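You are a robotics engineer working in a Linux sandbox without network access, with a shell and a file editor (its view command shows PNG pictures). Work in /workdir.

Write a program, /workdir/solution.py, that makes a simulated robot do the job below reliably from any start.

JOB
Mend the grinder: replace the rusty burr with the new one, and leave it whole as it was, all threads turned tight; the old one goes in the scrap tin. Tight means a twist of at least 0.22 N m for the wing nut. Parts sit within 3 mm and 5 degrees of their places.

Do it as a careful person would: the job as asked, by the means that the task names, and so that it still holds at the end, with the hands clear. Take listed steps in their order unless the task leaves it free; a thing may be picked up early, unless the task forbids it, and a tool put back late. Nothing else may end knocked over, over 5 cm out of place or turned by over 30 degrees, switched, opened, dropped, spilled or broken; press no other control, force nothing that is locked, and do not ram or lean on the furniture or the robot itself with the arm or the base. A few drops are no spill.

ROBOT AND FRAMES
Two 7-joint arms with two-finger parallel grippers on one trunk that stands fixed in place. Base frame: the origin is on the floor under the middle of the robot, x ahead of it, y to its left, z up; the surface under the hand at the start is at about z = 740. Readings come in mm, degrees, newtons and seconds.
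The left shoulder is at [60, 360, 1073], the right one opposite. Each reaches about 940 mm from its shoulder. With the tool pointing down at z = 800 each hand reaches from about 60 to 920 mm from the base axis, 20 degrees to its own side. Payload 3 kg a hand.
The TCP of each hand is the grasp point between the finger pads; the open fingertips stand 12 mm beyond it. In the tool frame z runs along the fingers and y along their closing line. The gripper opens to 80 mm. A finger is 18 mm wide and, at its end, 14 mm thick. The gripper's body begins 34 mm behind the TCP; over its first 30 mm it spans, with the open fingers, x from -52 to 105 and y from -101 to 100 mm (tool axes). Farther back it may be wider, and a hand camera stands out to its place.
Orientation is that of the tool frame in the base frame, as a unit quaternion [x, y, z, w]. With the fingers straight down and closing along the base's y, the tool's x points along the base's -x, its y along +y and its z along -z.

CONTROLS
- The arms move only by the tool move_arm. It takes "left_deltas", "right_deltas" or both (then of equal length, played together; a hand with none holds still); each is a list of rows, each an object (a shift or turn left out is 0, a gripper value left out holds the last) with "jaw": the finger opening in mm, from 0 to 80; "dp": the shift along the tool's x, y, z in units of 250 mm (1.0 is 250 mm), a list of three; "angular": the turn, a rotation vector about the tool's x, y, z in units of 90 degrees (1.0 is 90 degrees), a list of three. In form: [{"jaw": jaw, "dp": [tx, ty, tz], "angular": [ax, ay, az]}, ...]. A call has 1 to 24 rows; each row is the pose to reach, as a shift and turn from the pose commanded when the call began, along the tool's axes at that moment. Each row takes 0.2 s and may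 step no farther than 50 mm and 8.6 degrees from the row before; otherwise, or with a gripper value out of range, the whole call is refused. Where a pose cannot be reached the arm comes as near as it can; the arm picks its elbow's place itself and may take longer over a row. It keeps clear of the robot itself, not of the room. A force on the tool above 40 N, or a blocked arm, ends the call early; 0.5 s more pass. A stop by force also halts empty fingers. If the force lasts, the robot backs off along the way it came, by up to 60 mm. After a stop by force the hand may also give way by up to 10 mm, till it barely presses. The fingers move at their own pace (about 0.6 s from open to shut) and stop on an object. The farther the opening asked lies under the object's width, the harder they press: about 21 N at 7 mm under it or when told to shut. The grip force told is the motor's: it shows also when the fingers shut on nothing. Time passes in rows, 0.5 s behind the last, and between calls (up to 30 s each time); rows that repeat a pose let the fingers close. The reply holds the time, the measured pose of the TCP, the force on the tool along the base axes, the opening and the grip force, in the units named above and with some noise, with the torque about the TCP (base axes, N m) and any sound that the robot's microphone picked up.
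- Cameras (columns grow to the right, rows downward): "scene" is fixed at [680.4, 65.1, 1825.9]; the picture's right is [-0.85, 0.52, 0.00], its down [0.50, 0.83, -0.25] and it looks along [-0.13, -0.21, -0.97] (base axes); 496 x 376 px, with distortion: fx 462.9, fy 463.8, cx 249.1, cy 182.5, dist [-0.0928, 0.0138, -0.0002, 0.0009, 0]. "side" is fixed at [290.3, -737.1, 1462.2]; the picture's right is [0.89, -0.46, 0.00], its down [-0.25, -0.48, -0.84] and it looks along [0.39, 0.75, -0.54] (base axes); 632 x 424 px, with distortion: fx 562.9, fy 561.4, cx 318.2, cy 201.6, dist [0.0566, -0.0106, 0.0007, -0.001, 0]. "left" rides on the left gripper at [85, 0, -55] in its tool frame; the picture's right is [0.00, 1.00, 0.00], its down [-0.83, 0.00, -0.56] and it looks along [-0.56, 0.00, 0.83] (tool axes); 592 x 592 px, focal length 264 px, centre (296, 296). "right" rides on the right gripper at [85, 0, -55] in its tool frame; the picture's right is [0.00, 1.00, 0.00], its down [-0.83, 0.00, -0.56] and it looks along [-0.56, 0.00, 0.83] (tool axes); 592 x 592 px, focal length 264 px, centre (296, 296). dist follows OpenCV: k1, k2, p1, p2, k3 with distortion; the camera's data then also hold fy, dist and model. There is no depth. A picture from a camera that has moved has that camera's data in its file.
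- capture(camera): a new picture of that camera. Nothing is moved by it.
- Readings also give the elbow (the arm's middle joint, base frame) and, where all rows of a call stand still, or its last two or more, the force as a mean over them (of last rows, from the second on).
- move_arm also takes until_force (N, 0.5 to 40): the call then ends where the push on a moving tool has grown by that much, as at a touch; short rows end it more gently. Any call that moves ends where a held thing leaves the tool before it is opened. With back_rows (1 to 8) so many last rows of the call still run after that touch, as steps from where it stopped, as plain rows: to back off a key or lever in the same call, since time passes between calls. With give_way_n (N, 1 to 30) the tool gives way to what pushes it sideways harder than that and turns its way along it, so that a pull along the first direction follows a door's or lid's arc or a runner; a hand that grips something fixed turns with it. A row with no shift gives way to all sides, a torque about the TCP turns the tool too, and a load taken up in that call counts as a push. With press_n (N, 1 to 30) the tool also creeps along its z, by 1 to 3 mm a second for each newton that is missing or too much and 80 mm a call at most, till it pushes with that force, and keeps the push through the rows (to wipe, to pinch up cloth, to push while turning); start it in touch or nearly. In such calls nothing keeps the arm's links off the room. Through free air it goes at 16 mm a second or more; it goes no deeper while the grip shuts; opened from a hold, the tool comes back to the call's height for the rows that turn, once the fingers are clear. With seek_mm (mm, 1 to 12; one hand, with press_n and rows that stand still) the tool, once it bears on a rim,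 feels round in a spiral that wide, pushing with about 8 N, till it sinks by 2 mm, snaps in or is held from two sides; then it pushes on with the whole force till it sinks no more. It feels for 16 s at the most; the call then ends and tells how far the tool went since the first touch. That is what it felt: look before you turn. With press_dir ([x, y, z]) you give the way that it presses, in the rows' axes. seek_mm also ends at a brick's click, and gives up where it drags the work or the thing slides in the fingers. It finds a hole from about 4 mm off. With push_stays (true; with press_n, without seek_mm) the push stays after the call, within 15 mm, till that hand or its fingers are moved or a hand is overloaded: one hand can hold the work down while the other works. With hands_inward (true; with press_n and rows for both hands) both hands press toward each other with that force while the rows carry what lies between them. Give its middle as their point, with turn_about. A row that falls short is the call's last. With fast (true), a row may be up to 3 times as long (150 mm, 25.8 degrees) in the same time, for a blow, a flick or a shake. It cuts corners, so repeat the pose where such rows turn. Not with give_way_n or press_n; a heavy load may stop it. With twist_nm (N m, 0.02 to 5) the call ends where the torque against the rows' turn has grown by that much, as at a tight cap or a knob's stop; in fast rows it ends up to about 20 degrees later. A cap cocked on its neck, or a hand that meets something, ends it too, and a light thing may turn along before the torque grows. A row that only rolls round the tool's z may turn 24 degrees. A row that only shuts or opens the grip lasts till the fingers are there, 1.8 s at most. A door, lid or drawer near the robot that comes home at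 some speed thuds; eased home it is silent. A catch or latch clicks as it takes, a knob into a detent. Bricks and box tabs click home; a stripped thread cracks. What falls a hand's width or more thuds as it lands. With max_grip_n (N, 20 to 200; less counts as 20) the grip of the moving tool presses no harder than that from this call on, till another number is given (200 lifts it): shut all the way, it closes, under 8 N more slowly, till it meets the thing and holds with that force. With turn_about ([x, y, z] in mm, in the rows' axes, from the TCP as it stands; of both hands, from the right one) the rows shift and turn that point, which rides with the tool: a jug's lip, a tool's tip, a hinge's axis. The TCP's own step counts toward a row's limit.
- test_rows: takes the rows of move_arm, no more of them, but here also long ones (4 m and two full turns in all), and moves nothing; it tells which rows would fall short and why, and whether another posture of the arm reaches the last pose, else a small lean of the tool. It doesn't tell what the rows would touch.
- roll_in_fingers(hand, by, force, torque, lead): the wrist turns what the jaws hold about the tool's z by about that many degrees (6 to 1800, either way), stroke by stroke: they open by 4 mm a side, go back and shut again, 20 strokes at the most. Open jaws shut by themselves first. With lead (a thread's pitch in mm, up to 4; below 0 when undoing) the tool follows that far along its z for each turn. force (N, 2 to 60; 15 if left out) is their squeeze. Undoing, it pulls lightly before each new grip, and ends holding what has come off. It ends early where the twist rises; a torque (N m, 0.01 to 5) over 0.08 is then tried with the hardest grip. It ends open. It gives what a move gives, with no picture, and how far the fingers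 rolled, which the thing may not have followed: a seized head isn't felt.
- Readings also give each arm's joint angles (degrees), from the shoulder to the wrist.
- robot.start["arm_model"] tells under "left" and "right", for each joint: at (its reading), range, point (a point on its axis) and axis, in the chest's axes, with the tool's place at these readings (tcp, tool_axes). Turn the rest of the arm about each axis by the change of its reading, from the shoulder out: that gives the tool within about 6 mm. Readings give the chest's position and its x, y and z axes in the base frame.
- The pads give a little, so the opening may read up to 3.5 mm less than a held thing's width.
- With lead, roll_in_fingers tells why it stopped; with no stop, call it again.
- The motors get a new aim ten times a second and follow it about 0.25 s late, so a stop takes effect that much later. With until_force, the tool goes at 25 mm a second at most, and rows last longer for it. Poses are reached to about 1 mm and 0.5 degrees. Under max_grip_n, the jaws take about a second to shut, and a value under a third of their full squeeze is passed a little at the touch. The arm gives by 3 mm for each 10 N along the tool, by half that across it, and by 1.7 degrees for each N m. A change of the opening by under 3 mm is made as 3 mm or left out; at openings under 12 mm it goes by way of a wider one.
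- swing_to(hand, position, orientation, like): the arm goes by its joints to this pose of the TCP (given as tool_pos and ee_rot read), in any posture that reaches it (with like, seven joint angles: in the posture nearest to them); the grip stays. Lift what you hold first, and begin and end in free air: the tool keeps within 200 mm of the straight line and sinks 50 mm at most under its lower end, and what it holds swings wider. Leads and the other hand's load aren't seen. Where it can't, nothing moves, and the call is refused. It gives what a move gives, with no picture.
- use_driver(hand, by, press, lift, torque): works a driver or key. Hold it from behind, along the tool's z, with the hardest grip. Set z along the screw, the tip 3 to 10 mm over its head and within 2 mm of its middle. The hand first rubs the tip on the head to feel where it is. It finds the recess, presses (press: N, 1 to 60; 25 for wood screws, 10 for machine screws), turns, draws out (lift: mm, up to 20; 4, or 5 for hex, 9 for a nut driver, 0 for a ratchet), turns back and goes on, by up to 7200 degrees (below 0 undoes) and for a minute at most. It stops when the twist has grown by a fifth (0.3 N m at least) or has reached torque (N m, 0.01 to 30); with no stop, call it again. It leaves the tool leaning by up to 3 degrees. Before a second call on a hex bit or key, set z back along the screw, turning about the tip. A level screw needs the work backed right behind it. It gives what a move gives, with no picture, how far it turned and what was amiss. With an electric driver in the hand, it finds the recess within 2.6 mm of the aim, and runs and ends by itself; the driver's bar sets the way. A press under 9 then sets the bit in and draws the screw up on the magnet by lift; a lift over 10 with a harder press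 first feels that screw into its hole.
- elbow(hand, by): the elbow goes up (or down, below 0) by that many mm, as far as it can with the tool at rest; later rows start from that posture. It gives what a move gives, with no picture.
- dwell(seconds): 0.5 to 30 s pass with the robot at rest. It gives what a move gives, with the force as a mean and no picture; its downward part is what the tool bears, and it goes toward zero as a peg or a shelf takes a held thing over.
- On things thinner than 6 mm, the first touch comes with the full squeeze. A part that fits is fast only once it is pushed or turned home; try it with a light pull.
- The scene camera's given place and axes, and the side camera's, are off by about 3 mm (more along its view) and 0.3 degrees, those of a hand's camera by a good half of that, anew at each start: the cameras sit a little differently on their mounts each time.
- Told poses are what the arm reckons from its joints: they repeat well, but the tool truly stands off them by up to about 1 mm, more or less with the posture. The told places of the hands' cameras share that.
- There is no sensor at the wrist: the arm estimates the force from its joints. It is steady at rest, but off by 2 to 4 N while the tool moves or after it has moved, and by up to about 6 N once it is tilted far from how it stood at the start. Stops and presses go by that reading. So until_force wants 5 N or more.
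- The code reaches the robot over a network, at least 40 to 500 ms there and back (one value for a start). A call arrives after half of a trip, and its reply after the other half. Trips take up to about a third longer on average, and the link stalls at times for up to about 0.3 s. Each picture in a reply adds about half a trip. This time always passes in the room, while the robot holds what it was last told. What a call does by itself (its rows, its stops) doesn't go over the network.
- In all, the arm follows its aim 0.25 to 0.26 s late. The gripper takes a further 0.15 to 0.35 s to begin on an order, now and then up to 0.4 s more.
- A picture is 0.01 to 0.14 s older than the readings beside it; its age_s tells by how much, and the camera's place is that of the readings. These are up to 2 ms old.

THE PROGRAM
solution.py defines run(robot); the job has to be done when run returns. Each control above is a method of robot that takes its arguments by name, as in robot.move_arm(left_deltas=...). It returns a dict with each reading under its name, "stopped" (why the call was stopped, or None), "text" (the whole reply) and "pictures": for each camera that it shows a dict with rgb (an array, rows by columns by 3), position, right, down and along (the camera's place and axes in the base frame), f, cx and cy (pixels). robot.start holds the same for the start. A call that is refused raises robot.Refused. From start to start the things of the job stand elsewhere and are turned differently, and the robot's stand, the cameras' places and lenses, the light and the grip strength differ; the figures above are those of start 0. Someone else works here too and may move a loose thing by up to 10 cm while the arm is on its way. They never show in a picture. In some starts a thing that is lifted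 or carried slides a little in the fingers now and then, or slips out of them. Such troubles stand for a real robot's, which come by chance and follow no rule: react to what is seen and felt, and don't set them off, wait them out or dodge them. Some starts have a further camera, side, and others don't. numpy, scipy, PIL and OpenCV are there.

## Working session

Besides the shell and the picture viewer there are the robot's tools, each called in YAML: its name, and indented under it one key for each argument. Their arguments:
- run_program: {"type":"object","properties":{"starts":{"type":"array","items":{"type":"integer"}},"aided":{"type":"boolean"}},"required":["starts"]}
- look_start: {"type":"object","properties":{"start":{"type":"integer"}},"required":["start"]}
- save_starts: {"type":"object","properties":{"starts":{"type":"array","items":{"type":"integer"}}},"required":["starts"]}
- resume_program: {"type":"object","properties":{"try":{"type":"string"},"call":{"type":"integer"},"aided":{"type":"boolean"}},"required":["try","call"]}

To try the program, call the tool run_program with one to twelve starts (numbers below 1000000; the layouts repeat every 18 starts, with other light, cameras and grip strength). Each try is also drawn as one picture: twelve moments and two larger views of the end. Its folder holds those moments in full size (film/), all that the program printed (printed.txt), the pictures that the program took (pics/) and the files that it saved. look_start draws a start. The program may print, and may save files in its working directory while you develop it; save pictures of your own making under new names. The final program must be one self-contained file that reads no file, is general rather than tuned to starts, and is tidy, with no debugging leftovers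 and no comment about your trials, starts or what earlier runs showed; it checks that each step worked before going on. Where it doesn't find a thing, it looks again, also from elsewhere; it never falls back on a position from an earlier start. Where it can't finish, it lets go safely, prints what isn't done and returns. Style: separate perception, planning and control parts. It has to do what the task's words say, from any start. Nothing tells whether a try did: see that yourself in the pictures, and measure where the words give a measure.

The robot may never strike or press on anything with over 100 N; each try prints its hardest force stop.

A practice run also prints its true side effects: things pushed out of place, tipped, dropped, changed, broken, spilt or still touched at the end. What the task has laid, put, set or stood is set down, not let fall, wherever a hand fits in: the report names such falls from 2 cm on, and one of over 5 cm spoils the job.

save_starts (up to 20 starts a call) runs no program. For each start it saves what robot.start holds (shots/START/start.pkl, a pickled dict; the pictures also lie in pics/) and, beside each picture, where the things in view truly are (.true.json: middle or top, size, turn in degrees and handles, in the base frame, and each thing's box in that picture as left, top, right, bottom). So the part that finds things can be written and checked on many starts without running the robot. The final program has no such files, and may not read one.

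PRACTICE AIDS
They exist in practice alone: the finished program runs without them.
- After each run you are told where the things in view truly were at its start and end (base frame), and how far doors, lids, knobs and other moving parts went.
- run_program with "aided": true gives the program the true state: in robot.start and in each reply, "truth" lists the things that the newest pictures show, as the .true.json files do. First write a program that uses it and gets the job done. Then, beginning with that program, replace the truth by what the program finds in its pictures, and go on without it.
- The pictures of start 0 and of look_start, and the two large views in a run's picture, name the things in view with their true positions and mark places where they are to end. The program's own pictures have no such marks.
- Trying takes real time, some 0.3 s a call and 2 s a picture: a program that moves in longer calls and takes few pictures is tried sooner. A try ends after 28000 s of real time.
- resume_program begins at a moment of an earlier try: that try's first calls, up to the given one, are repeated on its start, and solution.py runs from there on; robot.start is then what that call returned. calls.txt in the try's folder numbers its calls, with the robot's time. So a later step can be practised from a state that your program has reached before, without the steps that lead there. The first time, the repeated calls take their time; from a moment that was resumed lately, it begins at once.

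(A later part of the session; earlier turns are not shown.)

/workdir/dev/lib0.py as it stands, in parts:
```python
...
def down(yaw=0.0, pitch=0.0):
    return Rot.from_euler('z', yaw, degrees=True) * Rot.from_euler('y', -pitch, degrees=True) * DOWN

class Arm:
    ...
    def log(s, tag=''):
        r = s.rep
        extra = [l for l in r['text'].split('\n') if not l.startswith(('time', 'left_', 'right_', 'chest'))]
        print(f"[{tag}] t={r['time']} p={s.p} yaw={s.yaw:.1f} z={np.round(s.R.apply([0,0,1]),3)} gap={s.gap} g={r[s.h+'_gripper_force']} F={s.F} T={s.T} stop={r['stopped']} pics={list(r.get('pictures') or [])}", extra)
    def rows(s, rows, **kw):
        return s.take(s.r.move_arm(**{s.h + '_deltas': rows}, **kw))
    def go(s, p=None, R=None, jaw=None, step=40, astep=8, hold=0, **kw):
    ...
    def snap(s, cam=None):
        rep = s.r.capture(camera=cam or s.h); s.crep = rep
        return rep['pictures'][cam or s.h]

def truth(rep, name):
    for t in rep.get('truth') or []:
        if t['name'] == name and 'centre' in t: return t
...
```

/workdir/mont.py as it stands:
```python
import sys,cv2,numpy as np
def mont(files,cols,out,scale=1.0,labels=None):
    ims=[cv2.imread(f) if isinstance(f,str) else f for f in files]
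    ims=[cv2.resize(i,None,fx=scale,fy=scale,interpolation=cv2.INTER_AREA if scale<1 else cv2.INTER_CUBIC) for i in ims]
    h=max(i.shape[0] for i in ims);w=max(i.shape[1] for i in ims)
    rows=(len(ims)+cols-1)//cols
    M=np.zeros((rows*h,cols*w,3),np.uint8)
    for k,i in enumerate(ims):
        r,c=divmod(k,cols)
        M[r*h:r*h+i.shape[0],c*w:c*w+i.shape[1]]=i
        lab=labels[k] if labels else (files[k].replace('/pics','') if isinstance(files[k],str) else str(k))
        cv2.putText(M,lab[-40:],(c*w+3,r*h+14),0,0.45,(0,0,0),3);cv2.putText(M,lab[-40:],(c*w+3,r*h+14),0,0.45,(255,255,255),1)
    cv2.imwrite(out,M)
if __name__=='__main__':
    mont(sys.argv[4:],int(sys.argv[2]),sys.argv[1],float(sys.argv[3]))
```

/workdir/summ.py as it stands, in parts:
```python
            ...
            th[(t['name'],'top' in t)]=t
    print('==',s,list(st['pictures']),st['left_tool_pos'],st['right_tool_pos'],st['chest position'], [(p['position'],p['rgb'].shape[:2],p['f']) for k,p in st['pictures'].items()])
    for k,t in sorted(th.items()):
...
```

View /workdir/v/a.png

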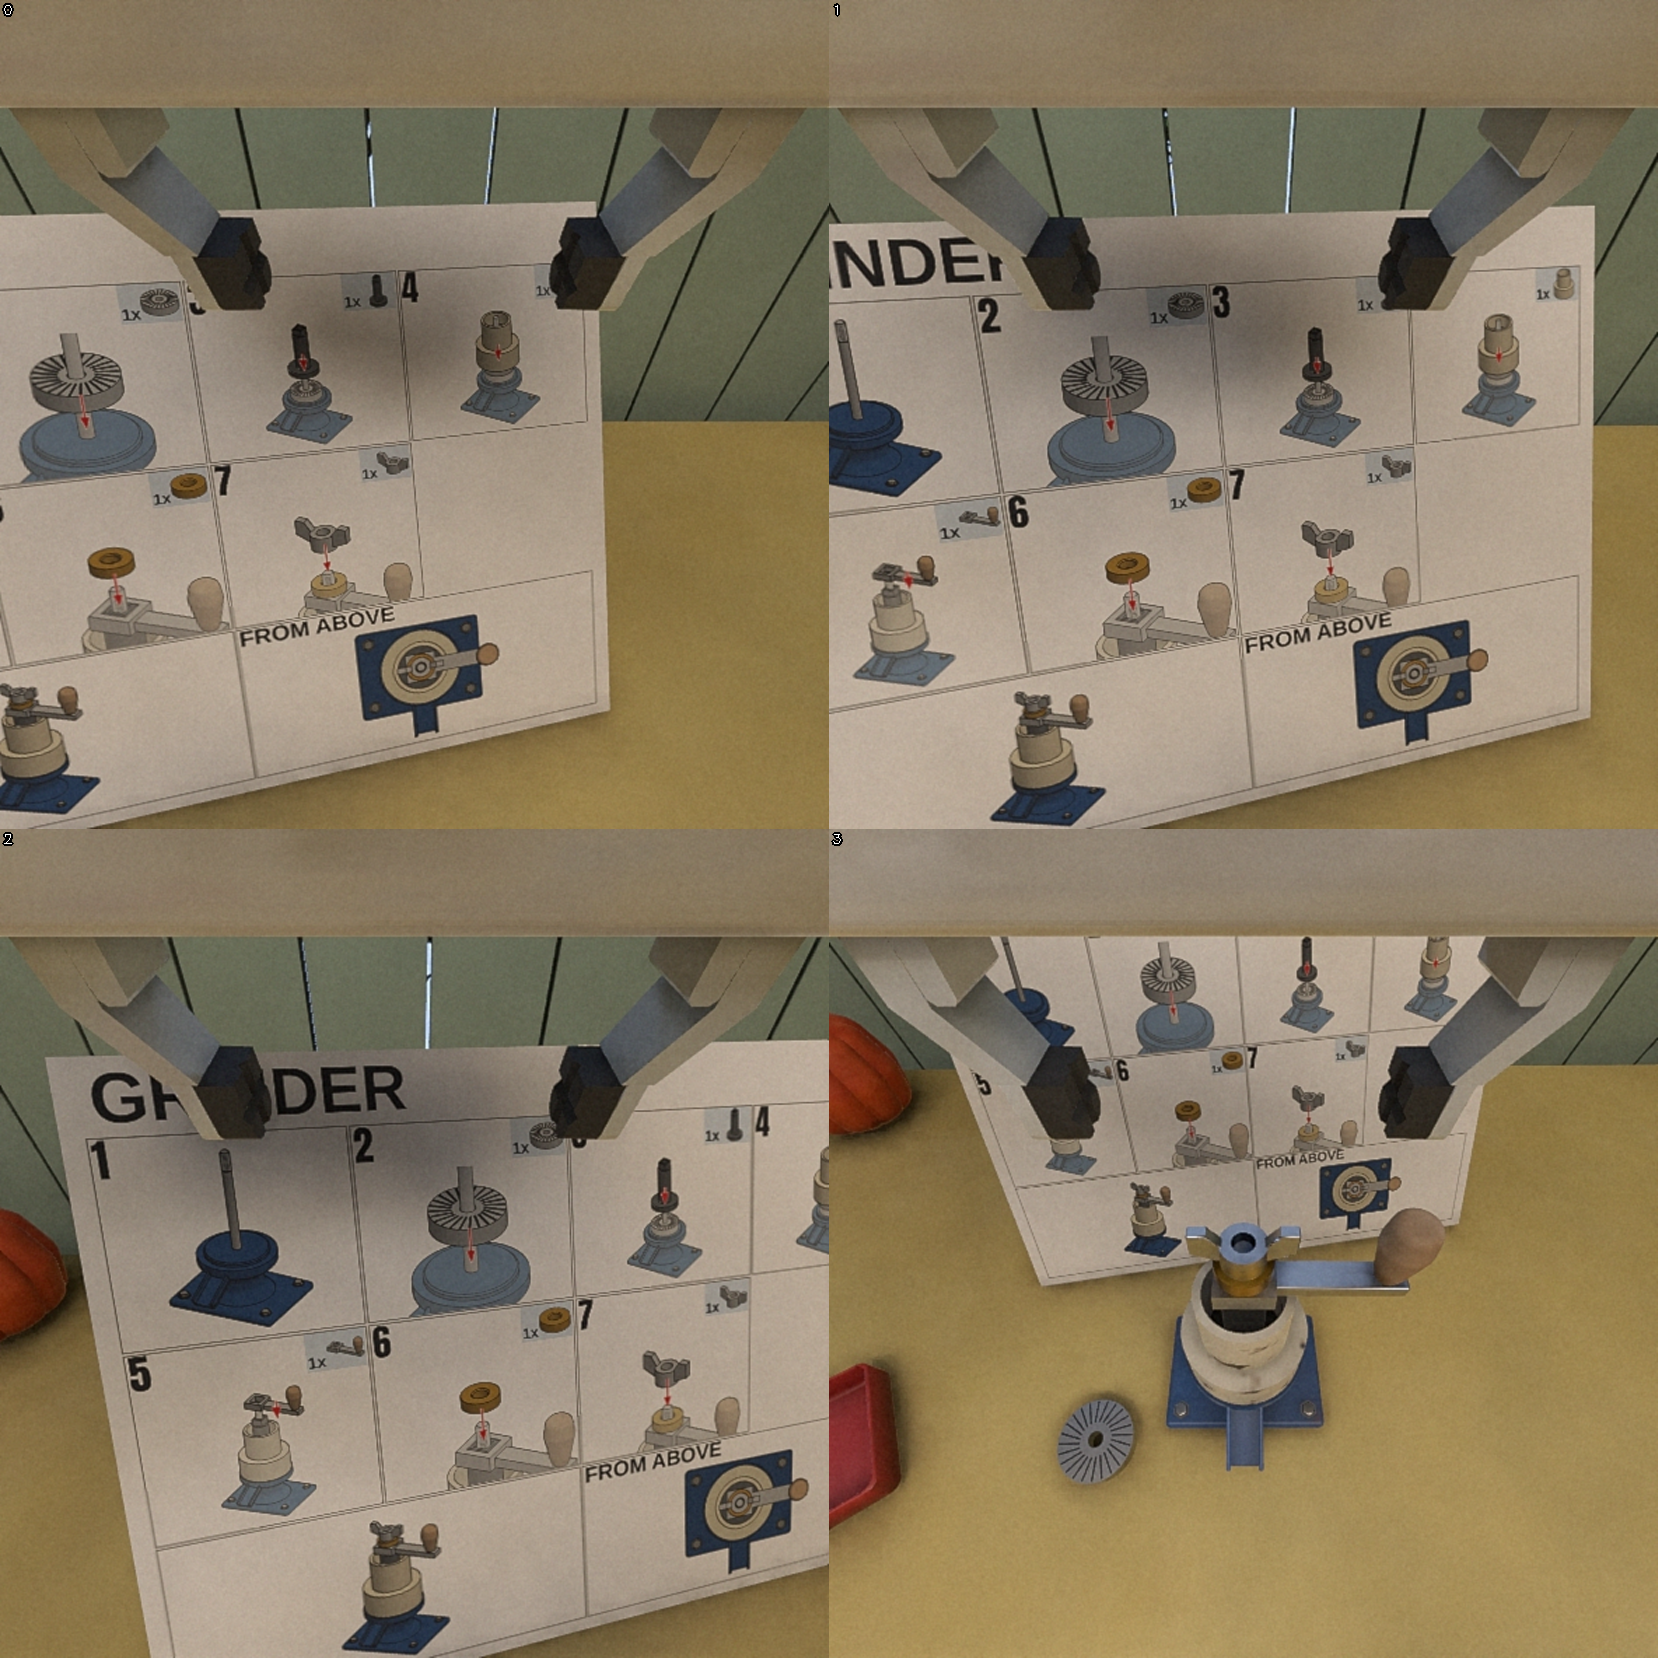

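View /workdir/v/b.png

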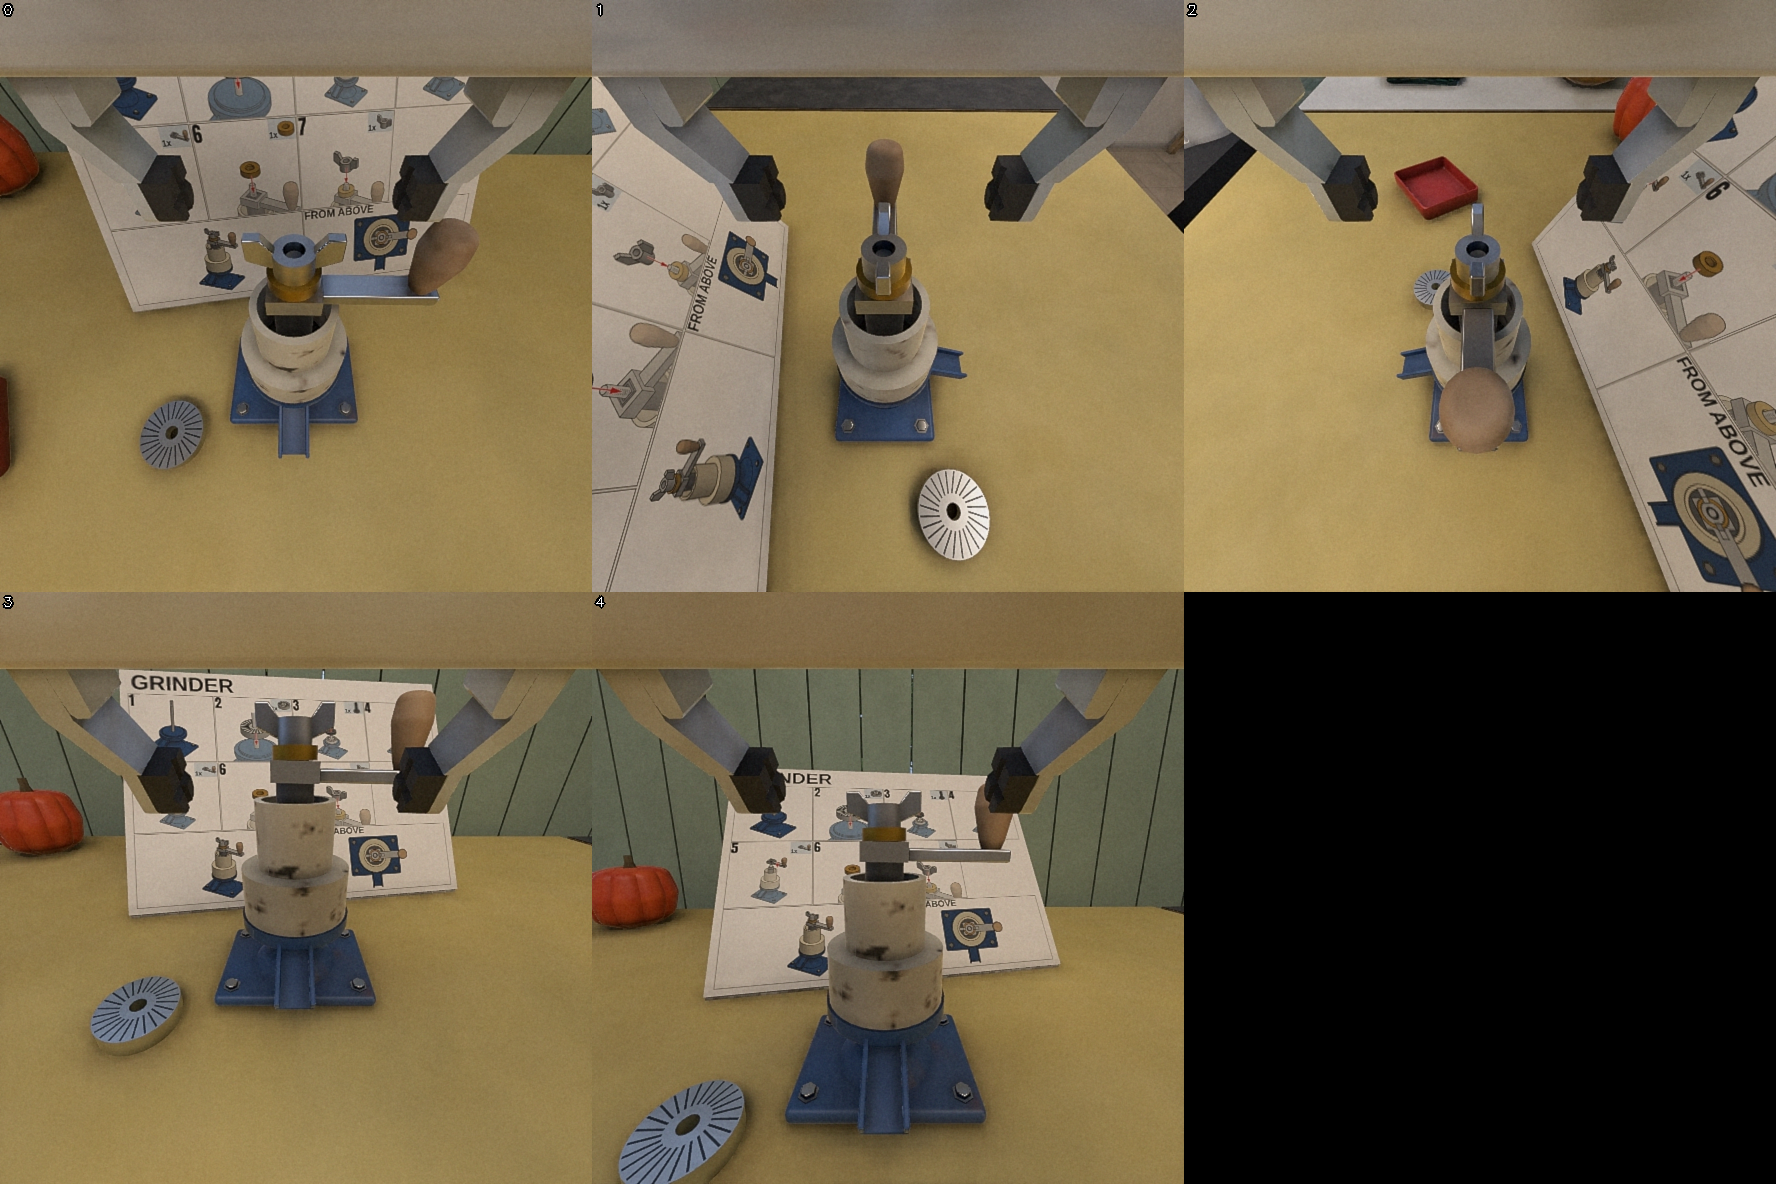

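```bash
cd /workdir; cat > vis.py <<'E'
import json,cv2,numpy as np,glob
from mont import mont
def load(f):
    c=json.load(open(f.replace('.png','.json')))
    c={k:(np.array(v) if isinstance(v,list) else v) for k,v in c.items()}
    c['rgb']=cv2.imread(f)[:,:,::-1].copy(); return c
def proj(c,P):
    d=np.asarray(P,float)-c['position']
    x=d@c['right']/(d@c['along']); y=d@c['down']/(d@c['along'])
    if 'dist' in c:
        k1,k2,p1,p2,k3=c['dist']; r=x*x+y*y; g=1+k1*r+k2*r*r+k3*r**3
        x,y=x*g+2*p1*x*y+p2*(r+2*x*x),y*g+p1*(r+2*y*y)+2*p2*x*y
    return np.stack([c['cx']+c['f']*x,c['cy']+c.get('fy',c['f'])*y],-1)
def rect(c,o,u,v,ur,vr,s=8,grid=10,off=-0.5):
    """picture of plane o+a*u+b*v ; a to the right, b up"""
    a=np.arange(ur[0],ur[1],1/s); b=np.arange(vr[1],vr[0],-1/s)
    P=np.array(o,float)+a[None,:,None]*np.array(u,float)+b[:,None,None]*np.array(v,float)
    q=(proj(c,P)+off).astype(np.float32)
    im=cv2.remap(c['rgb'][:,:,::-1].copy(),q[...,0],q[...,1],cv2.INTER_CUBIC)
    if grid:
        for x in np.arange(np.ceil(ur[0]/grid)*grid,ur[1],grid):
            for y in np.arange(np.ceil(vr[0]/grid)*grid,vr[1],grid):
                p=(int(round((x-ur[0])*s)),int(round((vr[1]-y)*s)))
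                cv2.drawMarker(im,p,(0,255,0),cv2.MARKER_CROSS,5)
            cv2.putText(im,'%g'%x,(int((x-ur[0])*s),im.shape[0]-4),0,0.4,(0,0,255),1)
        for y in np.arange(np.ceil(vr[0]/grid)*grid,vr[1],grid):
            cv2.putText(im,'%g'%y,(0,int((vr[1]-y)*s)),0,0.4,(0,0,255),1)
    return im
def gam(im,g=0.7): return (255*(im/255.)**g).astype(np.uint8)
E
cat > t.py <<'E'
from vis import *
d='runs/003_start0/pics/'
a=rect(load(d+'024_right.png'),[670,-190,0],[0,-1,0],[0,0,1],(-45,90),(850,950),6)
b=rect(load(d+'013_right.png'),[670,-190,927],[0,-1,0],[1,0,0],(-45,90),(-50,50),6)
c=load(d+'024_right.png')['rgb'][::-1,::-1,::-1][60:240,20:260]
e=rect(load(d+'015_right.png'),[670,-190,935],[0,-1,0],[1,0,0],(-45,90),(-50,50),6)
mont([gam(a),gam(b),gam(cv2.resize(c,None,fx=3.3,fy=3.3,interpolation=cv2.INTER_CUBIC),0.5),gam(e)],2,'v/a.png')
E
python3 t.py
```

```text
(no output)
```

View /workdir/v/a.png

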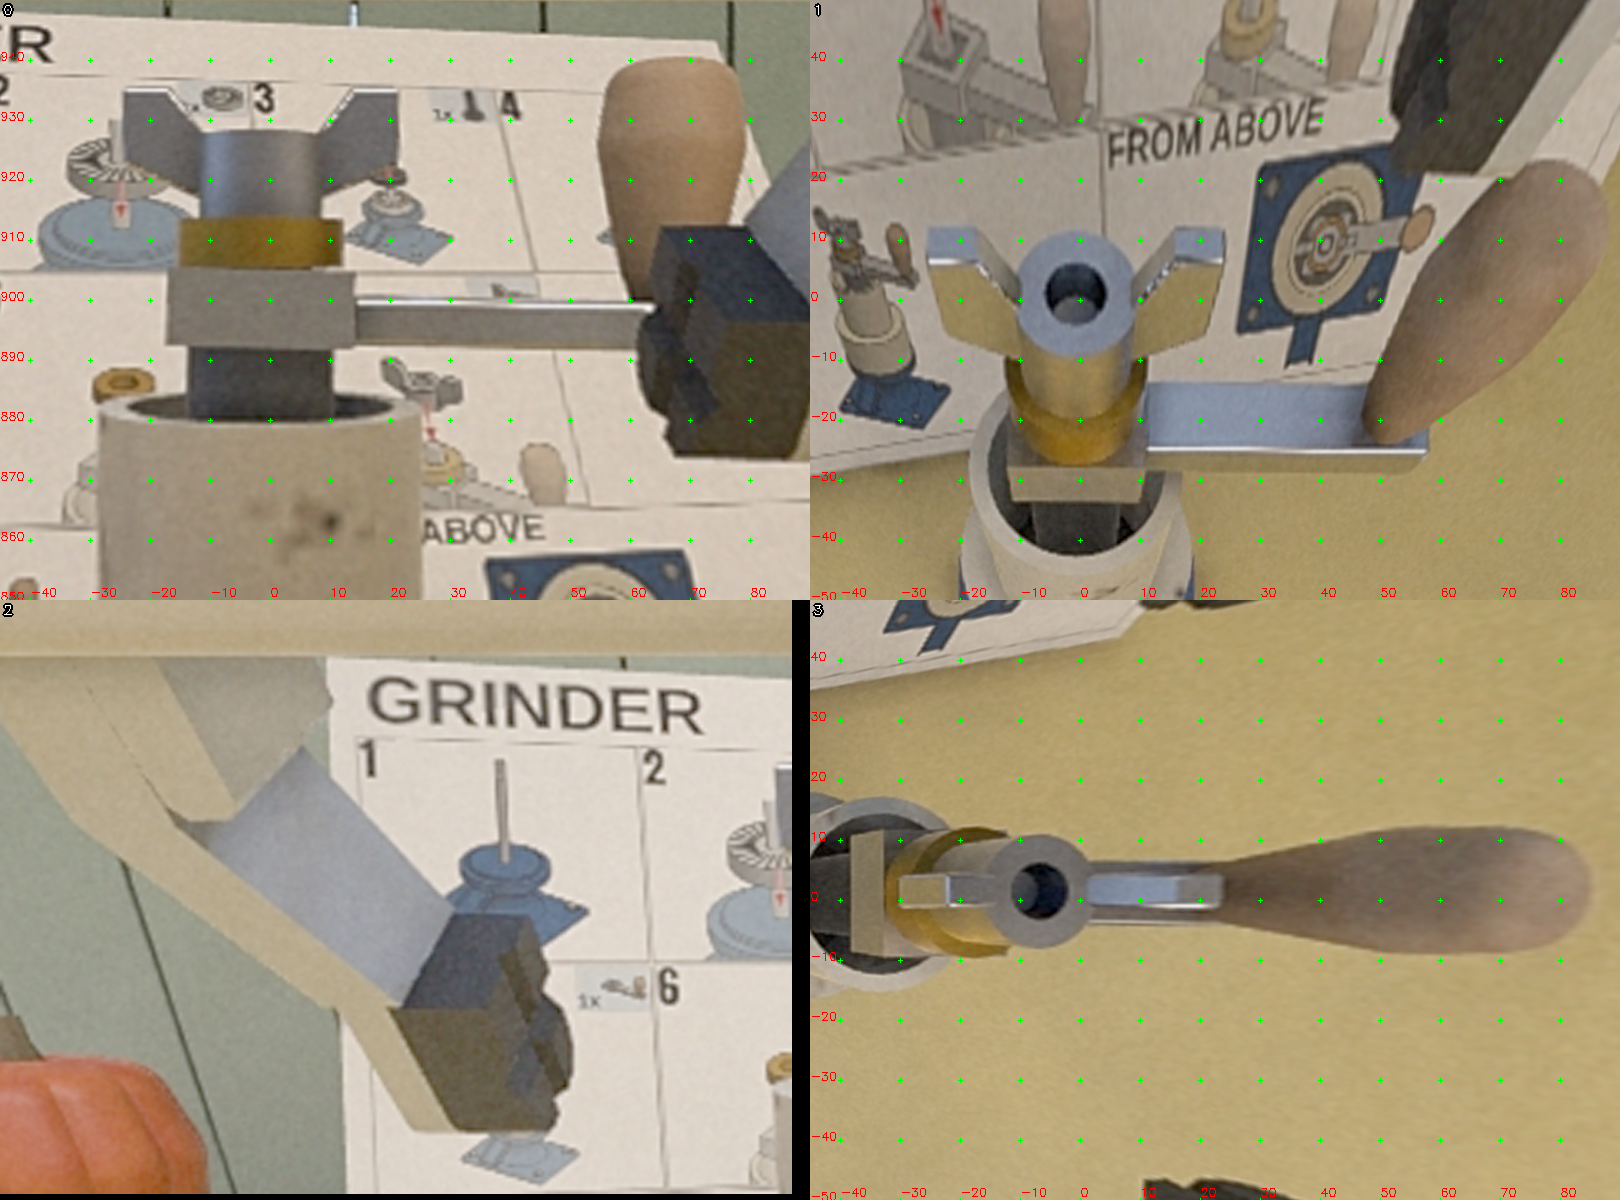

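```bash
cd /workdir; python3 - <<'E'
s=open('dev/lib0.py').read()
s=s.replace("('time', 'left_', 'right_', 'chest')","('time', 'left_', 'right_', 'chest', 'right joints', 'left joints')").replace(" pics={list(r.get('pictures') or [])}","").replace('", extra)','", extra or "")')
s+='''
def tr(rep, *names):
    return ' | '.join(f"{n}: {t['centre']} yaw {t['yaw']} tilt {t['tilt']}" for n in names for t in [truth(rep, n)] if t)
'''
open('dev/lib0.py','w').write(s)
E
cat > dev/e2.py <<'E'
def run(robot):
    a = Arm(robot, 'right')
    a.go([670, -190, 980], down(-60), jaw=60); a.log('go')
    for k in range(2):
        a.rows([{}]); a.log('zero')
    for k in range(3):
        a.go([670, -190, 980], down(0)); a.log('corr')
    for k in range(4):
        a.rows([{'dp':[0.3/250,0,0]}]); a.log('x-0.3')
    for k in range(2):
        a.rows([{'dp':[0,0,10/250]}]); a.log('z-10')
    a.go([670, -190, 935], down(0), step=15); a.log('down')
    a.go([670, -190, 935], down(0), step=15); a.log('down')
    a.snap()
    for k in range(4):
        a.rows([{'jaw':0}]); a.log('shut')
        a.rows([{'angular':[0,0,-i*22.5/90],'dp':[0,0,-i/8*1.0/250]} for i in range(1,9)]); a.log('turn'); print(tr(a.rep,'wing nut','brass bush','grinder crank'))
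        a.rows([{'jaw':58}]); a.log('open')
        a.rows([{'angular':[0,0,i*22.5/90]} for i in range(1,9)]); a.log('back')
    a.snap(); print(tr(a.crep,'wing nut','brass bush','grinder crank'))
E
cat dev/lib0.py dev/e2.py > solution.py
```

```text
(no output)
```

run_program:
  starts: [0]
  aided: true

```text
start 0: the program ran to its end; ended at 45 s after 32 calls; force stops 0; side effects: none; picture: runs/004_start0/film.png
truly, at the start (base frame, mm): burr middle [617.0, -82.0, 746.0], turned 121.0 degrees; grinder runner middle [670.0, -190.0, 861.0], turned -90.0 degrees; grinder bell middle [670.0, -190.0, 841.0], turned -90.0 degrees; grinder crank middle [670.0, -223.0, 916.0], turned -90.0 degrees; brass bush middle [670.0, -190.0, 909.0], turned -90.0 degrees; wing nut middle [670.0, -190.0, 924.0], turned -90.0 degrees; scrap tin top [597.0, 129.0, 744.0], turned -57.0 degrees; scrap tin middle [597.0, 129.0, 752.0], turned -57.0 degrees
truly, at the end (base frame, mm): burr middle [617.0, -82.0, 746.0], turned 121.0 degrees; grinder runner middle [670.0, -190.0, 861.0], turned -90.0 degrees; grinder bell middle [670.0, -190.0, 841.0], turned -90.0 degrees; grinder crank middle [670.0, -224.0, 915.0], turned -90.0 degrees; brass bush middle [669.0, -190.0, 910.0], turned -90.0 degrees; wing nut middle [670.0, -190.0, 927.0], turned -87.0 degrees; scrap tin top [597.0, 129.0, 744.0], turned -57.0 degrees; grinder leaflet middle [876.0, -190.0, 873.0], turned -80.0 degrees; scrap tin middle [597.0, 129.0, 752.0], turned -57.0 degrees
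0.7  0.6] T=[ 0.09 -0.05 -0.03] stop=None 
[back] t=22.1 p=[ 669.8 -190.2  935.2] yaw=-0.3 z=[ 0.002 -0.002 -1.   ] gap=57.5 g=0.1 F=[ 0.4 -0.7  0.5] T=[ 0.07 -0.06  0.03] stop=None 
[shut] t=23.8 p=[ 669.6 -189.7  935.4] yaw=0.0 z=[ 0.  0. -1.] gap=45.5 g=20.5 F=[ 1.4 -0.2 -0.5] T=[-0.06  0.06  0.1 ] stop=None 
[turn] t=26.0 p=[ 670.8 -189.8  936.2] yaw=-179.8 z=[ 0.004  0.    -1.   ] gap=45.5 g=20.4 F=[ 4.4  2.1 -1.8] T=[ 0.04 -0.07 -0.09] stop=None 
wing nut: [670.0, -190.0, 925.0] yaw -89.0 tilt 0 | brass bush: [669.0, -190.0, 910.0] yaw -90.0 tilt 4 | grinder crank: [670.0, -224.0, 915.0] yaw -90.0 tilt 5
[open] t=27.6 p=[ 670.8 -189.8  936.2] yaw=-179.5 z=[ 0.004  0.    -1.   ] gap=57.5 g=0.0 F=[-1.   0.  -0.8] T=[ 0.05 -0.16 -0.11] stop=None 
[back] t=29.8 p=[ 670.5 -191.2  936.1] yaw=-0.6 z=[-0.006  0.002 -1.   ] gap=57.5 g=0.1 F=[-0.3 -0.7 -1. ] T=[ 0.09 -0.05  0.04] stop=None 
[shut] t=31.5 p=[ 669.5 -189.9  936.3] yaw=0.1 z=[-0.004  0.002 -1.   ] gap=45.5 g=21.2 F=[-2.   0.1 -1.3] T=[0.18 0.06 0.17] stop=None 
[turn] t=33.7 p=[ 671.1 -189.8  937. ] yaw=-179.7 z=[ 0.004  0.    -1.   ] gap=45.5 g=21.3 F=[ 5.7  3.6 -4.1] T=[-0.04 -0.02 -0.02] stop=None 
wing nut: [670.0, -190.0, 926.0] yaw 92.0 tilt 0 | brass bush: [669.0, -190.0, 910.0] yaw -90.0 tilt 5 | grinder crank: [670.0, -224.0, 915.0] yaw -90.0 tilt 5
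[open] t=35.3 p=[ 671.1 -189.8  937. ] yaw=-179.3 z=[ 0.004 -0.002 -1.   ] gap=57.5 g=0.0 F=[-0.5  1.1 -0.3] T=[-0.03 -0.06 -0.04] stop=None 
[back] t=37.5 p=[ 669.9 -190.7  937.4] yaw=-0.5 z=[-0.004  0.    -1.   ] gap=57.5 g=0.1 F=[-0.2 -0.2  0.3] T=[ 0.14 -0.08 -0.1 ] stop=None 
[shut] t=39.3 p=[ 670. -190.  937.] yaw=-0.1 z=[-0.004  0.    -1.   ] gap=45.5 g=21.4 F=[ 2.2  2.3 -0.2] T=[ 0.04 -0.1  -0.08] stop=None 
[turn] t=41.5 p=[ 670.8 -189.8  937.8] yaw=-179.5 z=[ 0.002  0.002 -1.   ] gap=45.5 g=20.7 F=[ 3.7  1.7 -0.5] T=[ 0.07  0.04 -0.02] stop=None 
wing nut: [670.0, -190.0, 927.0] yaw -87.0 tilt 0 | brass bush: [669.0, -190.0, 910.0] yaw -90.0 tilt 5 | grinder crank: [670.0, -224.0, 915.0] yaw -90.0 tilt 5
[open] t=42.7 p=[ 670.  -190.4  938.4] yaw=180.0 z=[ 0.002  0.002 -1.   ] gap=57.5 g=0.3 F=[1.4 0.4 1.5] T=[ 0.    0.07 -0.07] stop=None 
[back] t=44.9 p=[ 670.2 -190.4  938.2] yaw=-0.2 z=[ 0.002  0.002 -1.   ] gap=57.5 g=0.1 F=[ 0.2 -1.   0.4] T=[0.15 0.03 0.04] stop=None 
wing nut: [670.0, -190.0, 927.0] yaw -87.0 tilt 0 | brass bush: [669.0, -190.0, 910.0] yaw -90.0 tilt 5 | grinder crank: [670.0, -224.0, 915.0] yaw -90.0 tilt 5
```

```bash
cd /workdir; head -22 $(ls -d runs/* | tail -1)/printed.txt
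```

```text
[go] t=2.2 p=[ 670.5 -189.5  980.3] yaw=-60.3 z=[-0.002  0.001 -1.   ] gap=60.0 g=0.1 F=[-0.8 -0.3 -0.4] T=[ 0.1  -0.1   0.11] stop=None 
[zero] t=3.0 p=[ 670.5 -189.5  979.9] yaw=-60.0 z=[ 0.001  0.002 -1.   ] gap=60.0 g=0.1 F=[ 0.   0.  -0.2] T=[0.02 0.01 0.14] stop=None 
[zero] t=3.8 p=[ 670.5 -189.5  980. ] yaw=-60.0 z=[ 0.001  0.002 -1.   ] gap=60.0 g=0.1 F=[ 0.1  0.1 -0.3] T=[0.02 0.02 0.13] stop=None 
[corr] t=6.0 p=[ 669.7 -190.2  980.3] yaw=0.2 z=[ 0.  0. -1.] gap=60.0 g=0.1 F=[ 0.8 -1.2  0.9] T=[ 0.24  0.03 -0.07] stop=None 
[corr] t=6.8 p=[ 669.7 -190.5  979.4] yaw=-0.1 z=[ 0.  0. -1.] gap=60.0 g=0.0 F=[ 0.4 -0.9  1.3] T=[ 0.14  0.04 -0.01] stop=None 
[corr] t=7.6 p=[ 670.  -189.6  980.3] yaw=-0.1 z=[ 0.  0. -1.] gap=60.0 g=0.1 F=[-0.5 -0.5  0.2] T=[ 0.1  -0.07  0.05] stop=None 
[x-0.3] t=8.4 p=[ 670.  -189.8  980.2] yaw=-0.1 z=[ 0.  0. -1.] gap=60.0 g=0.0 F=[-0.5 -0.6  0.2] T=[ 0.1  -0.07  0.05] stop=None 
[x-0.3] t=9.2 p=[ 670.  -189.7  980.3] yaw=-0.1 z=[ 0.  0. -1.] gap=60.0 g=0.0 F=[-0.3 -0.5  0.2] T=[ 0.1  -0.06  0.06] stop=None 
[x-0.3] t=10.0 p=[ 669.2 -189.9  979.9] yaw=-0.1 z=[ 0.  0. -1.] gap=60.0 g=0.1 F=[ 0.2 -0.8  1. ] T=[0.17 0.02 0.06] stop=None 
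[x-0.3] t=10.8 p=[ 669.1 -189.9  980. ] yaw=-0.1 z=[ 0.  0. -1.] gap=60.0 g=0.2 F=[ 0.2 -0.8  1.2] T=[0.17 0.02 0.06] stop=None 
[z-10] t=11.6 p=[ 669.4 -189.6  970.6] yaw=-0.1 z=[ 0.  0. -1.] gap=60.0 g=0.1 F=[ 0.6 -0.9  2.1] T=[0.15 0.1  0.08] stop=None 
[z-10] t=12.4 p=[ 668.7 -189.1  960.4] yaw=-0.1 z=[ 0.  0. -1.] gap=60.0 g=0.1 F=[ 0.9 -0.8  0.5] T=[ 0.25 -0.05  0.05] stop=None 
[down] t=13.4 p=[ 670.4 -190.4  935.6] yaw=-0.1 z=[ 0.  0. -1.] gap=60.0 g=0.0 F=[1.5 0.4 1. ] T=[-0.14  0.04 -0.02] stop=None 
[down] t=14.2 p=[ 669.5 -190.2  934. ] yaw=-0.1 z=[ 0.  0. -1.] gap=60.0 g=0.1 F=[ 0.9 -0.8  1.2] T=[-0.01  0.    0.02] stop=None 
[shut] t=16.3 p=[ 669.6 -189.8  934.1] yaw=-0.1 z=[ 0.  0. -1.] gap=45.5 g=21.4 F=[ 0.2 -0.7  1.2] T=[ 0.03 -0.1  -0.03] stop=None 
[turn] t=18.5 p=[ 670.9 -189.9  934.8] yaw=-179.7 z=[ 0.004  0.    -1.   ] gap=45.5 g=21.2 F=[ 6.   1.2 -2.7] T=[ 0.03 -0.01 -0.01] stop=None 
wing nut: [670.0, -190.0, 925.0] yaw 90.0 tilt 0 | brass bush: [670.0, -190.0, 909.0] yaw -89.0 tilt 2 | grinder crank: [670.0, -224.0, 915.0] yaw -90.0 tilt 3
[open] t=19.9 p=[ 670.9 -189.9  934.9] yaw=-179.5 z=[ 0.004  0.    -1.   ] gap=57.5 g=0.1 F=[-0.1 -0.7  0.6] T=[ 0.09 -0.05 -0.03] stop=None 
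[back] t=22.1 p=[ 669.8 -190.2  935.2] yaw=-0.3 z=[ 0.002 -0.002 -1.   ] gap=57.5 g=0.1 F=[ 0.4 -0.7  0.5] T=[ 0.07 -0.06  0.03] stop=None 
[shut] t=23.8 p=[ 669.6 -189.7  935.4] yaw=0.0 z=[ 0.  0. -1.] gap=45.5 g=20.5 F=[ 1.4 -0.2 -0.5] T=[-0.06  0.06  0.1 ] stop=None 
[turn] t=26.0 p=[ 670.8 -189.8  936.2] yaw=-179.8 z=[ 0.004  0.    -1.   ] gap=45.5 g=20.4 F=[ 4.4  2.1 -1.8] T=[ 0.04 -0.07 -0.09] stop=None 
wing nut: [670.0, -190.0, 925.0] yaw -89.0 tilt 0 | brass bush: [669.0, -190.0, 910.0] yaw -90.0 tilt 4 | grinder crank: [670.0, -224.0, 915.0] yaw -90.0 tilt 5
```

```bash
cd /workdir; cat > dev/lib0.py <<'E'
import numpy as np, cv2, pickle
from scipy.spatial.transform import Rotation as Rot
np.set_printoptions(suppress=True, precision=3, linewidth=200)
DOWN = Rot.from_quat([0, 1, 0, 0])
def down(yaw=0.0, pitch=0.0):
    return Rot.from_euler('z', yaw, degrees=True) * Rot.from_euler('y', -pitch, degrees=True) * DOWN

class Arm:
    def __init__(s, robot, hand):
        s.r, s.h = robot, hand
        s.take(robot.start); s.sync()
    def sync(s):
        s.cp, s.cR = s.p.copy(), s.R
    def take(s, rep):
        s.rep = rep
        s.p = np.array(rep[s.h + '_tool_pos']); s.R = Rot.from_quat(rep[s.h + '_ee_rot'])
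        s.gap = rep[s.h + '_finger_gap']; s.F = np.array(rep[s.h + '_ft_force']); s.T = np.array(rep[s.h + '_wrist_torque'])
        return rep
    @property
    def yaw(s):
        y = s.R.apply([0, 1, 0]); return np.degrees(np.arctan2(-y[0], y[1]))
    def log(s, tag='', *names):
        r = s.rep
        extra = [l for l in r['text'].split('\n') if not l.startswith(('time', 'left_', 'right_', 'chest', 'right joints', 'left joints'))]
        print(f"[{tag}] t={r['time']} p={s.p} e={np.round(s.p-s.cp,1)} yaw={s.yaw:.1f} gap={s.gap} g={r[s.h+'_gripper_force']} F={s.F} T={s.T}", r['stopped'] or '', extra or '', tr(r, *names))
    def rows(s, rows, **kw):
        rep = s.take(s.r.move_arm(**{s.h + '_deltas': rows}, **kw))
        if rep['stopped'] or 'press_n' in kw or 'give_way_n' in kw: s.sync()
        else:
            s.cp = s.cp + s.cR.apply(np.array(rows[-1].get('dp', [0, 0, 0])) * 250)
            s.cR = s.cR * Rot.from_rotvec(np.array(rows[-1].get('angular', [0, 0, 0])) * 90, degrees=True)
        return rep
    def go(s, p=None, R=None, jaw=None, step=40, astep=8, hold=0, **kw):
        p = s.cp if p is None else np.array(p, float); R = s.cR if R is None else R
        while True:
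            d = s.cR.inv().apply(p - s.cp); w = (s.cR.inv() * R).as_rotvec(degrees=True)
            n = max(1, int(np.ceil(max(np.linalg.norm(d) / step, np.linalg.norm(w) / astep))))
            rows = [{'dp': list(d * k / n / 250), 'angular': list(w * k / n / 90)} for k in range(1, min(n, 24) + 1)]
            rows += [dict(rows[-1])] * min(hold, 24 - len(rows))
            if jaw is not None:
                for r in rows: r['jaw'] = jaw
            rep = s.rows(rows, **kw)
            if n <= 24 or rep['stopped']: return rep
    def z(s, z, **kw): return s.go([s.cp[0], s.cp[1], z], **kw)
    def dz(s, z, **kw): return s.go(s.cp + [0, 0, z], **kw)
    def jaw(s, j, **kw): return s.rows([{'jaw': j}], **kw)
    def spin(s, ang, rise=0, step=22.5, **kw):
        n = int(np.ceil(abs(ang) / step))
        return s.rows([{'angular': [0, 0, -i * ang / n / 90], 'dp': [0, 0, -i / n * rise / 250]} for i in range(1, n + 1)], **kw)
    def cam_at(s, campos, R):
        return s.go(np.array(campos) - R.apply([85, 0, -55]), R)
    def snap(s, cam=None):
        rep = s.r.capture(camera=cam or s.h); s.crep = rep
        return rep['pictures'][cam or s.h]

def truth(rep, name):
    for t in rep.get('truth') or []:
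        if (t['name'] == name or name != 'burr' and name in t['name']) and 'centre' in t: return t
def ptruth(rep):
    for t in rep.get('truth') or []:
        print('     ', {k: v for k, v in t.items() if k != 'box'})
def tr(rep, *names):
    return ' | '.join(f"{n}: {t['centre']} yaw {t['yaw']} tilt {t['tilt']}" for n in names for t in [truth(rep, n)] if t)
E
cat > dev/e3.py <<'E'
def run(robot):
    a = Arm(robot, 'right')
    a.go([670, -190, 937.5], down(0)); a.snap()
    for k in range(16):
        a.jaw(0)
        a.spin(180, 0.75); a.log('turn', 'nut')
        a.dz(2.5, hold=2); a.log('pull', 'nut')
        if a.F[2] > -4: break
        a.dz(-2.5)
        a.jaw(58)
        a.spin(-180)
    a.dz(30, step=10, until_force=10); a.log('up', 'nut'); a.snap()
    a.spin(-180); a.snap()
    a.go([520, -300, 980]); a.z(790); a.snap(); a.z(750, step=5, until_force=6); a.log('set', 'nut')
    a.jaw(60); a.z(800); a.snap(); a.z(980)
    a.go([670, -190, 960], down(0), jaw=45); a.snap()
    a.go([670, -190, 918.5], step=15); a.snap(); a.jaw(0); a.log('bush', 'bush', 'crank')
    a.z(960, step=10, until_force=10); a.log('bush up', 'bush', 'crank'); a.snap()
    a.go([520, -380, 960]); a.z(790); a.snap(); a.z(745, step=5, until_force=6); a.log('set', 'bush')
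    a.jaw(45); a.z(800); a.snap(); a.z(980)
    a.go([670, -190, 960], down(-90), jaw=50); a.snap()
    a.go([670, -190, 960], down(0), jaw=50); a.snap()
    a.go([590, -190, 960], down(0, 30), jaw=80); a.z(910); a.snap(); a.z(980)
E
cat dev/lib0.py dev/e3.py > solution.py; tail -3 runs/004_start0/calls.txt
```

```text
30 42.7 s move_arm
31 44.9 s move_arm
32 45.0 s capture
```

resume_program:
  try: "runs/004_start0"
  call: 31
  aided: true

```text
start 0: the program ran to its end; ended at 162 s after 82 calls; force stops 0; side effects: none; picture: runs/005_start0/film.png
truly, at the start (base frame, mm): burr middle [617.0, -82.0, 746.0], turned 121.0 degrees; grinder runner middle [670.0, -190.0, 861.0], turned -90.0 degrees; grinder bell middle [670.0, -190.0, 841.0], turned -90.0 degrees; grinder crank middle [670.0, -223.0, 916.0], turned -90.0 degrees; brass bush middle [670.0, -190.0, 909.0], turned -90.0 degrees; wing nut middle [670.0, -190.0, 924.0], turned -90.0 degrees; scrap tin top [597.0, 129.0, 744.0], turned -57.0 degrees; scrap tin middle [597.0, 129.0, 752.0], turned -57.0 degrees
truly, at the end (base frame, mm): burr middle [617.0, -82.0, 746.0], turned 121.0 degrees; grinder runner middle [670.0, -190.0, 861.0], turned -90.0 degrees; grinder bell middle [670.0, -190.0, 841.0], turned -90.0 degrees; grinder crank middle [670.0, -224.0, 915.0], turned -90.0 degrees; brass bush middle [520.0, -380.0, 744.0], turned -93.0 degrees; wing nut middle [520.0, -302.0, 751.0], turned 96.0 degrees; scrap tin top [597.0, 129.0, 744.0], turned -57.0 degrees; grinder leaflet middle [876.0, -190.0, 873.0], turned -80.0 degrees; scrap tin middle [597.0, 129.0, 752.0], turned -57.0 degrees
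 0.01]   nut: [670.0, -190.0, 931.0] yaw -85.0 tilt 0
[pull] t=99.9 p=[ 670.8 -189.9  942.2] e=[ 0.8  0.1 -2.3] yaw=-179.4 gap=45.5 g=21.0 F=[ 7.7 -0.9 -5.7] T=[ 0.14 -0.18  0.01]   nut: [670.0, -190.0, 931.0] yaw -85.0 tilt 0
[turn] t=108.2 p=[ 671.  -190.   943.1] e=[1.  0.  0.4] yaw=-179.4 gap=45.5 g=20.9 F=[4.8 0.4 0.3] T=[ 0.11  0.02 -0.08]   nut: [670.0, -190.0, 932.0] yaw 95.0 tilt 0
[pull] t=109.4 p=[ 671.  -190.   943.1] e=[ 1.   0.  -2.1] yaw=-179.5 gap=45.5 g=21.0 F=[ 7.1  0.6 -5.7] T=[ 0.19 -0.02 -0.1 ]   nut: [670.0, -190.0, 932.0] yaw 95.0 tilt 0
[turn] t=117.9 p=[ 671.  -189.9  945. ] e=[1.  0.1 1.5] yaw=-179.1 gap=45.4 g=20.9 F=[3.9 0.4 0.6] T=[ 0.13 -0.31 -0.07]   nut: [670.0, -190.0, 933.0] yaw -84.0 tilt 0
[pull] t=119.1 p=[ 669.6 -190.   946.8] e=[-0.4  0.   0.8] yaw=-179.7 gap=45.4 g=21.2 F=[-0.3  0.7  0.8] T=[ 0.08 -0.17 -0.07]   nut: [668.0, -190.0, 935.0] yaw -84.0 tilt 1
[up] t=120.9 p=[ 670.2 -190.4  976.5] e=[ 0.2 -0.4  0.5] yaw=-179.7 gap=45.4 g=20.9 F=[ 0.8  1.2 -0.9] T=[0.02 0.   0.04]   nut: [669.0, -190.0, 965.0] yaw -84.0 tilt 1
[set] t=130.7 p=[ 520.2 -301.9  762.6] e=[0. 0. 0.] yaw=0.2 gap=45.4 g=21.2 F=[-0.1  0.3  1.5] T=[-0.06 -0.1   0.08] stopped in row 8 (right hand): the force on the tool changed by as much as was asked; the commanded pose now lies on the row's line, as far along as the tool got ["stopped in row 8 (right hand): the force on the tool changed by as much as was asked; the commanded pose now lies on the row's line, as far along as the tool got"] nut: [520.0, -302.0, 751.0] yaw 96.0 tilt 0
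[bush] t=139.4 p=[ 669.6 -189.   918.1] e=[-0.4  1.  -0.4] yaw=0.2 gap=27.4 g=20.0 F=[ 0.2 -0.5  0.9] T=[ 0.14 -0.01  0.01]   bush: [670.0, -189.0, 910.0] yaw -93.0 tilt 4 | crank: [670.0, -224.0, 915.0] yaw -90.0 tilt 5
[bush up] t=141.6 p=[ 668.9 -188.8  959.2] e=[-1.1  1.2 -0.8] yaw=0.2 gap=27.4 g=20.7 F=[ 0.9 -1.5 -2. ] T=[ 0.13 -0.01  0.02]   bush: [670.0, -189.0, 951.0] yaw -93.0 tilt 3 | crank: [670.0, -224.0, 915.0] yaw -90.0 tilt 5
[set] t=148.1 p=[ 520.  -380.1  752.5] e=[0. 0. 0.] yaw=0.2 gap=27.4 g=20.9 F=[0.1 0.6 1.8] T=[ 0.04 -0.01  0.1 ] stopped in row 9 (right hand): the force on the tool changed by as much as was asked; the commanded pose now lies on the row's line, as far along as the tool got ["stopped in row 9 (right hand): the force on the tool changed by as much as was asked; the commanded pose now lies on the row's line, as far along as the tool got"] bush: [520.0, -380.0, 745.0] yaw -93.0 tilt 3
```

```bash
cd /workdir; grep -c turn runs/005_start0/printed.txt; ls runs/005_start0/pics/*.png | xargs -n1 basename | tr '\n' ' '; cat > hp.py <<'E'
import sys
from vis import *
# hp.py run first last [scale cols crop]
d=glob.glob('runs/%s_*'%sys.argv[1])[0]
fs=[f for f in sorted(glob.glob(d+'/pics/*.png')) if int(sys.argv[2])<=int(f.split('/')[-1].split('_')[0])<=int(sys.argv[3])]
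sc=float(sys.argv[4]); cols=int(sys.argv[5]); y0,y1,x0,x1=map(int,sys.argv[6:10]) if len(sys.argv)>6 else (70,450,120,472)
ims=[]
for f in fs:
    im=cv2.imread(f)
    if 'right' in f or 'left' in f: im=im[::-1,::-1][y0:y1,x0:x1]
    else: im=cv2.resize(im,(x1-x0,(x1-x0)*im.shape[0]//im.shape[1]))
    ims.append(gam(im,0.8))
mont(ims,cols,'v/a.png',sc,[f.split('/')[-1] for f in fs])
E
python3 hp.py 005 40 999 1.1 4
```

```text
8
041_right.png 101_right.png 103_right.png 107_right.png 112_right.png 115_right.png 117_right.png 121_right.png 124_right.png 129_right.png 132_right.png 135_right.png 138_right.png 
```

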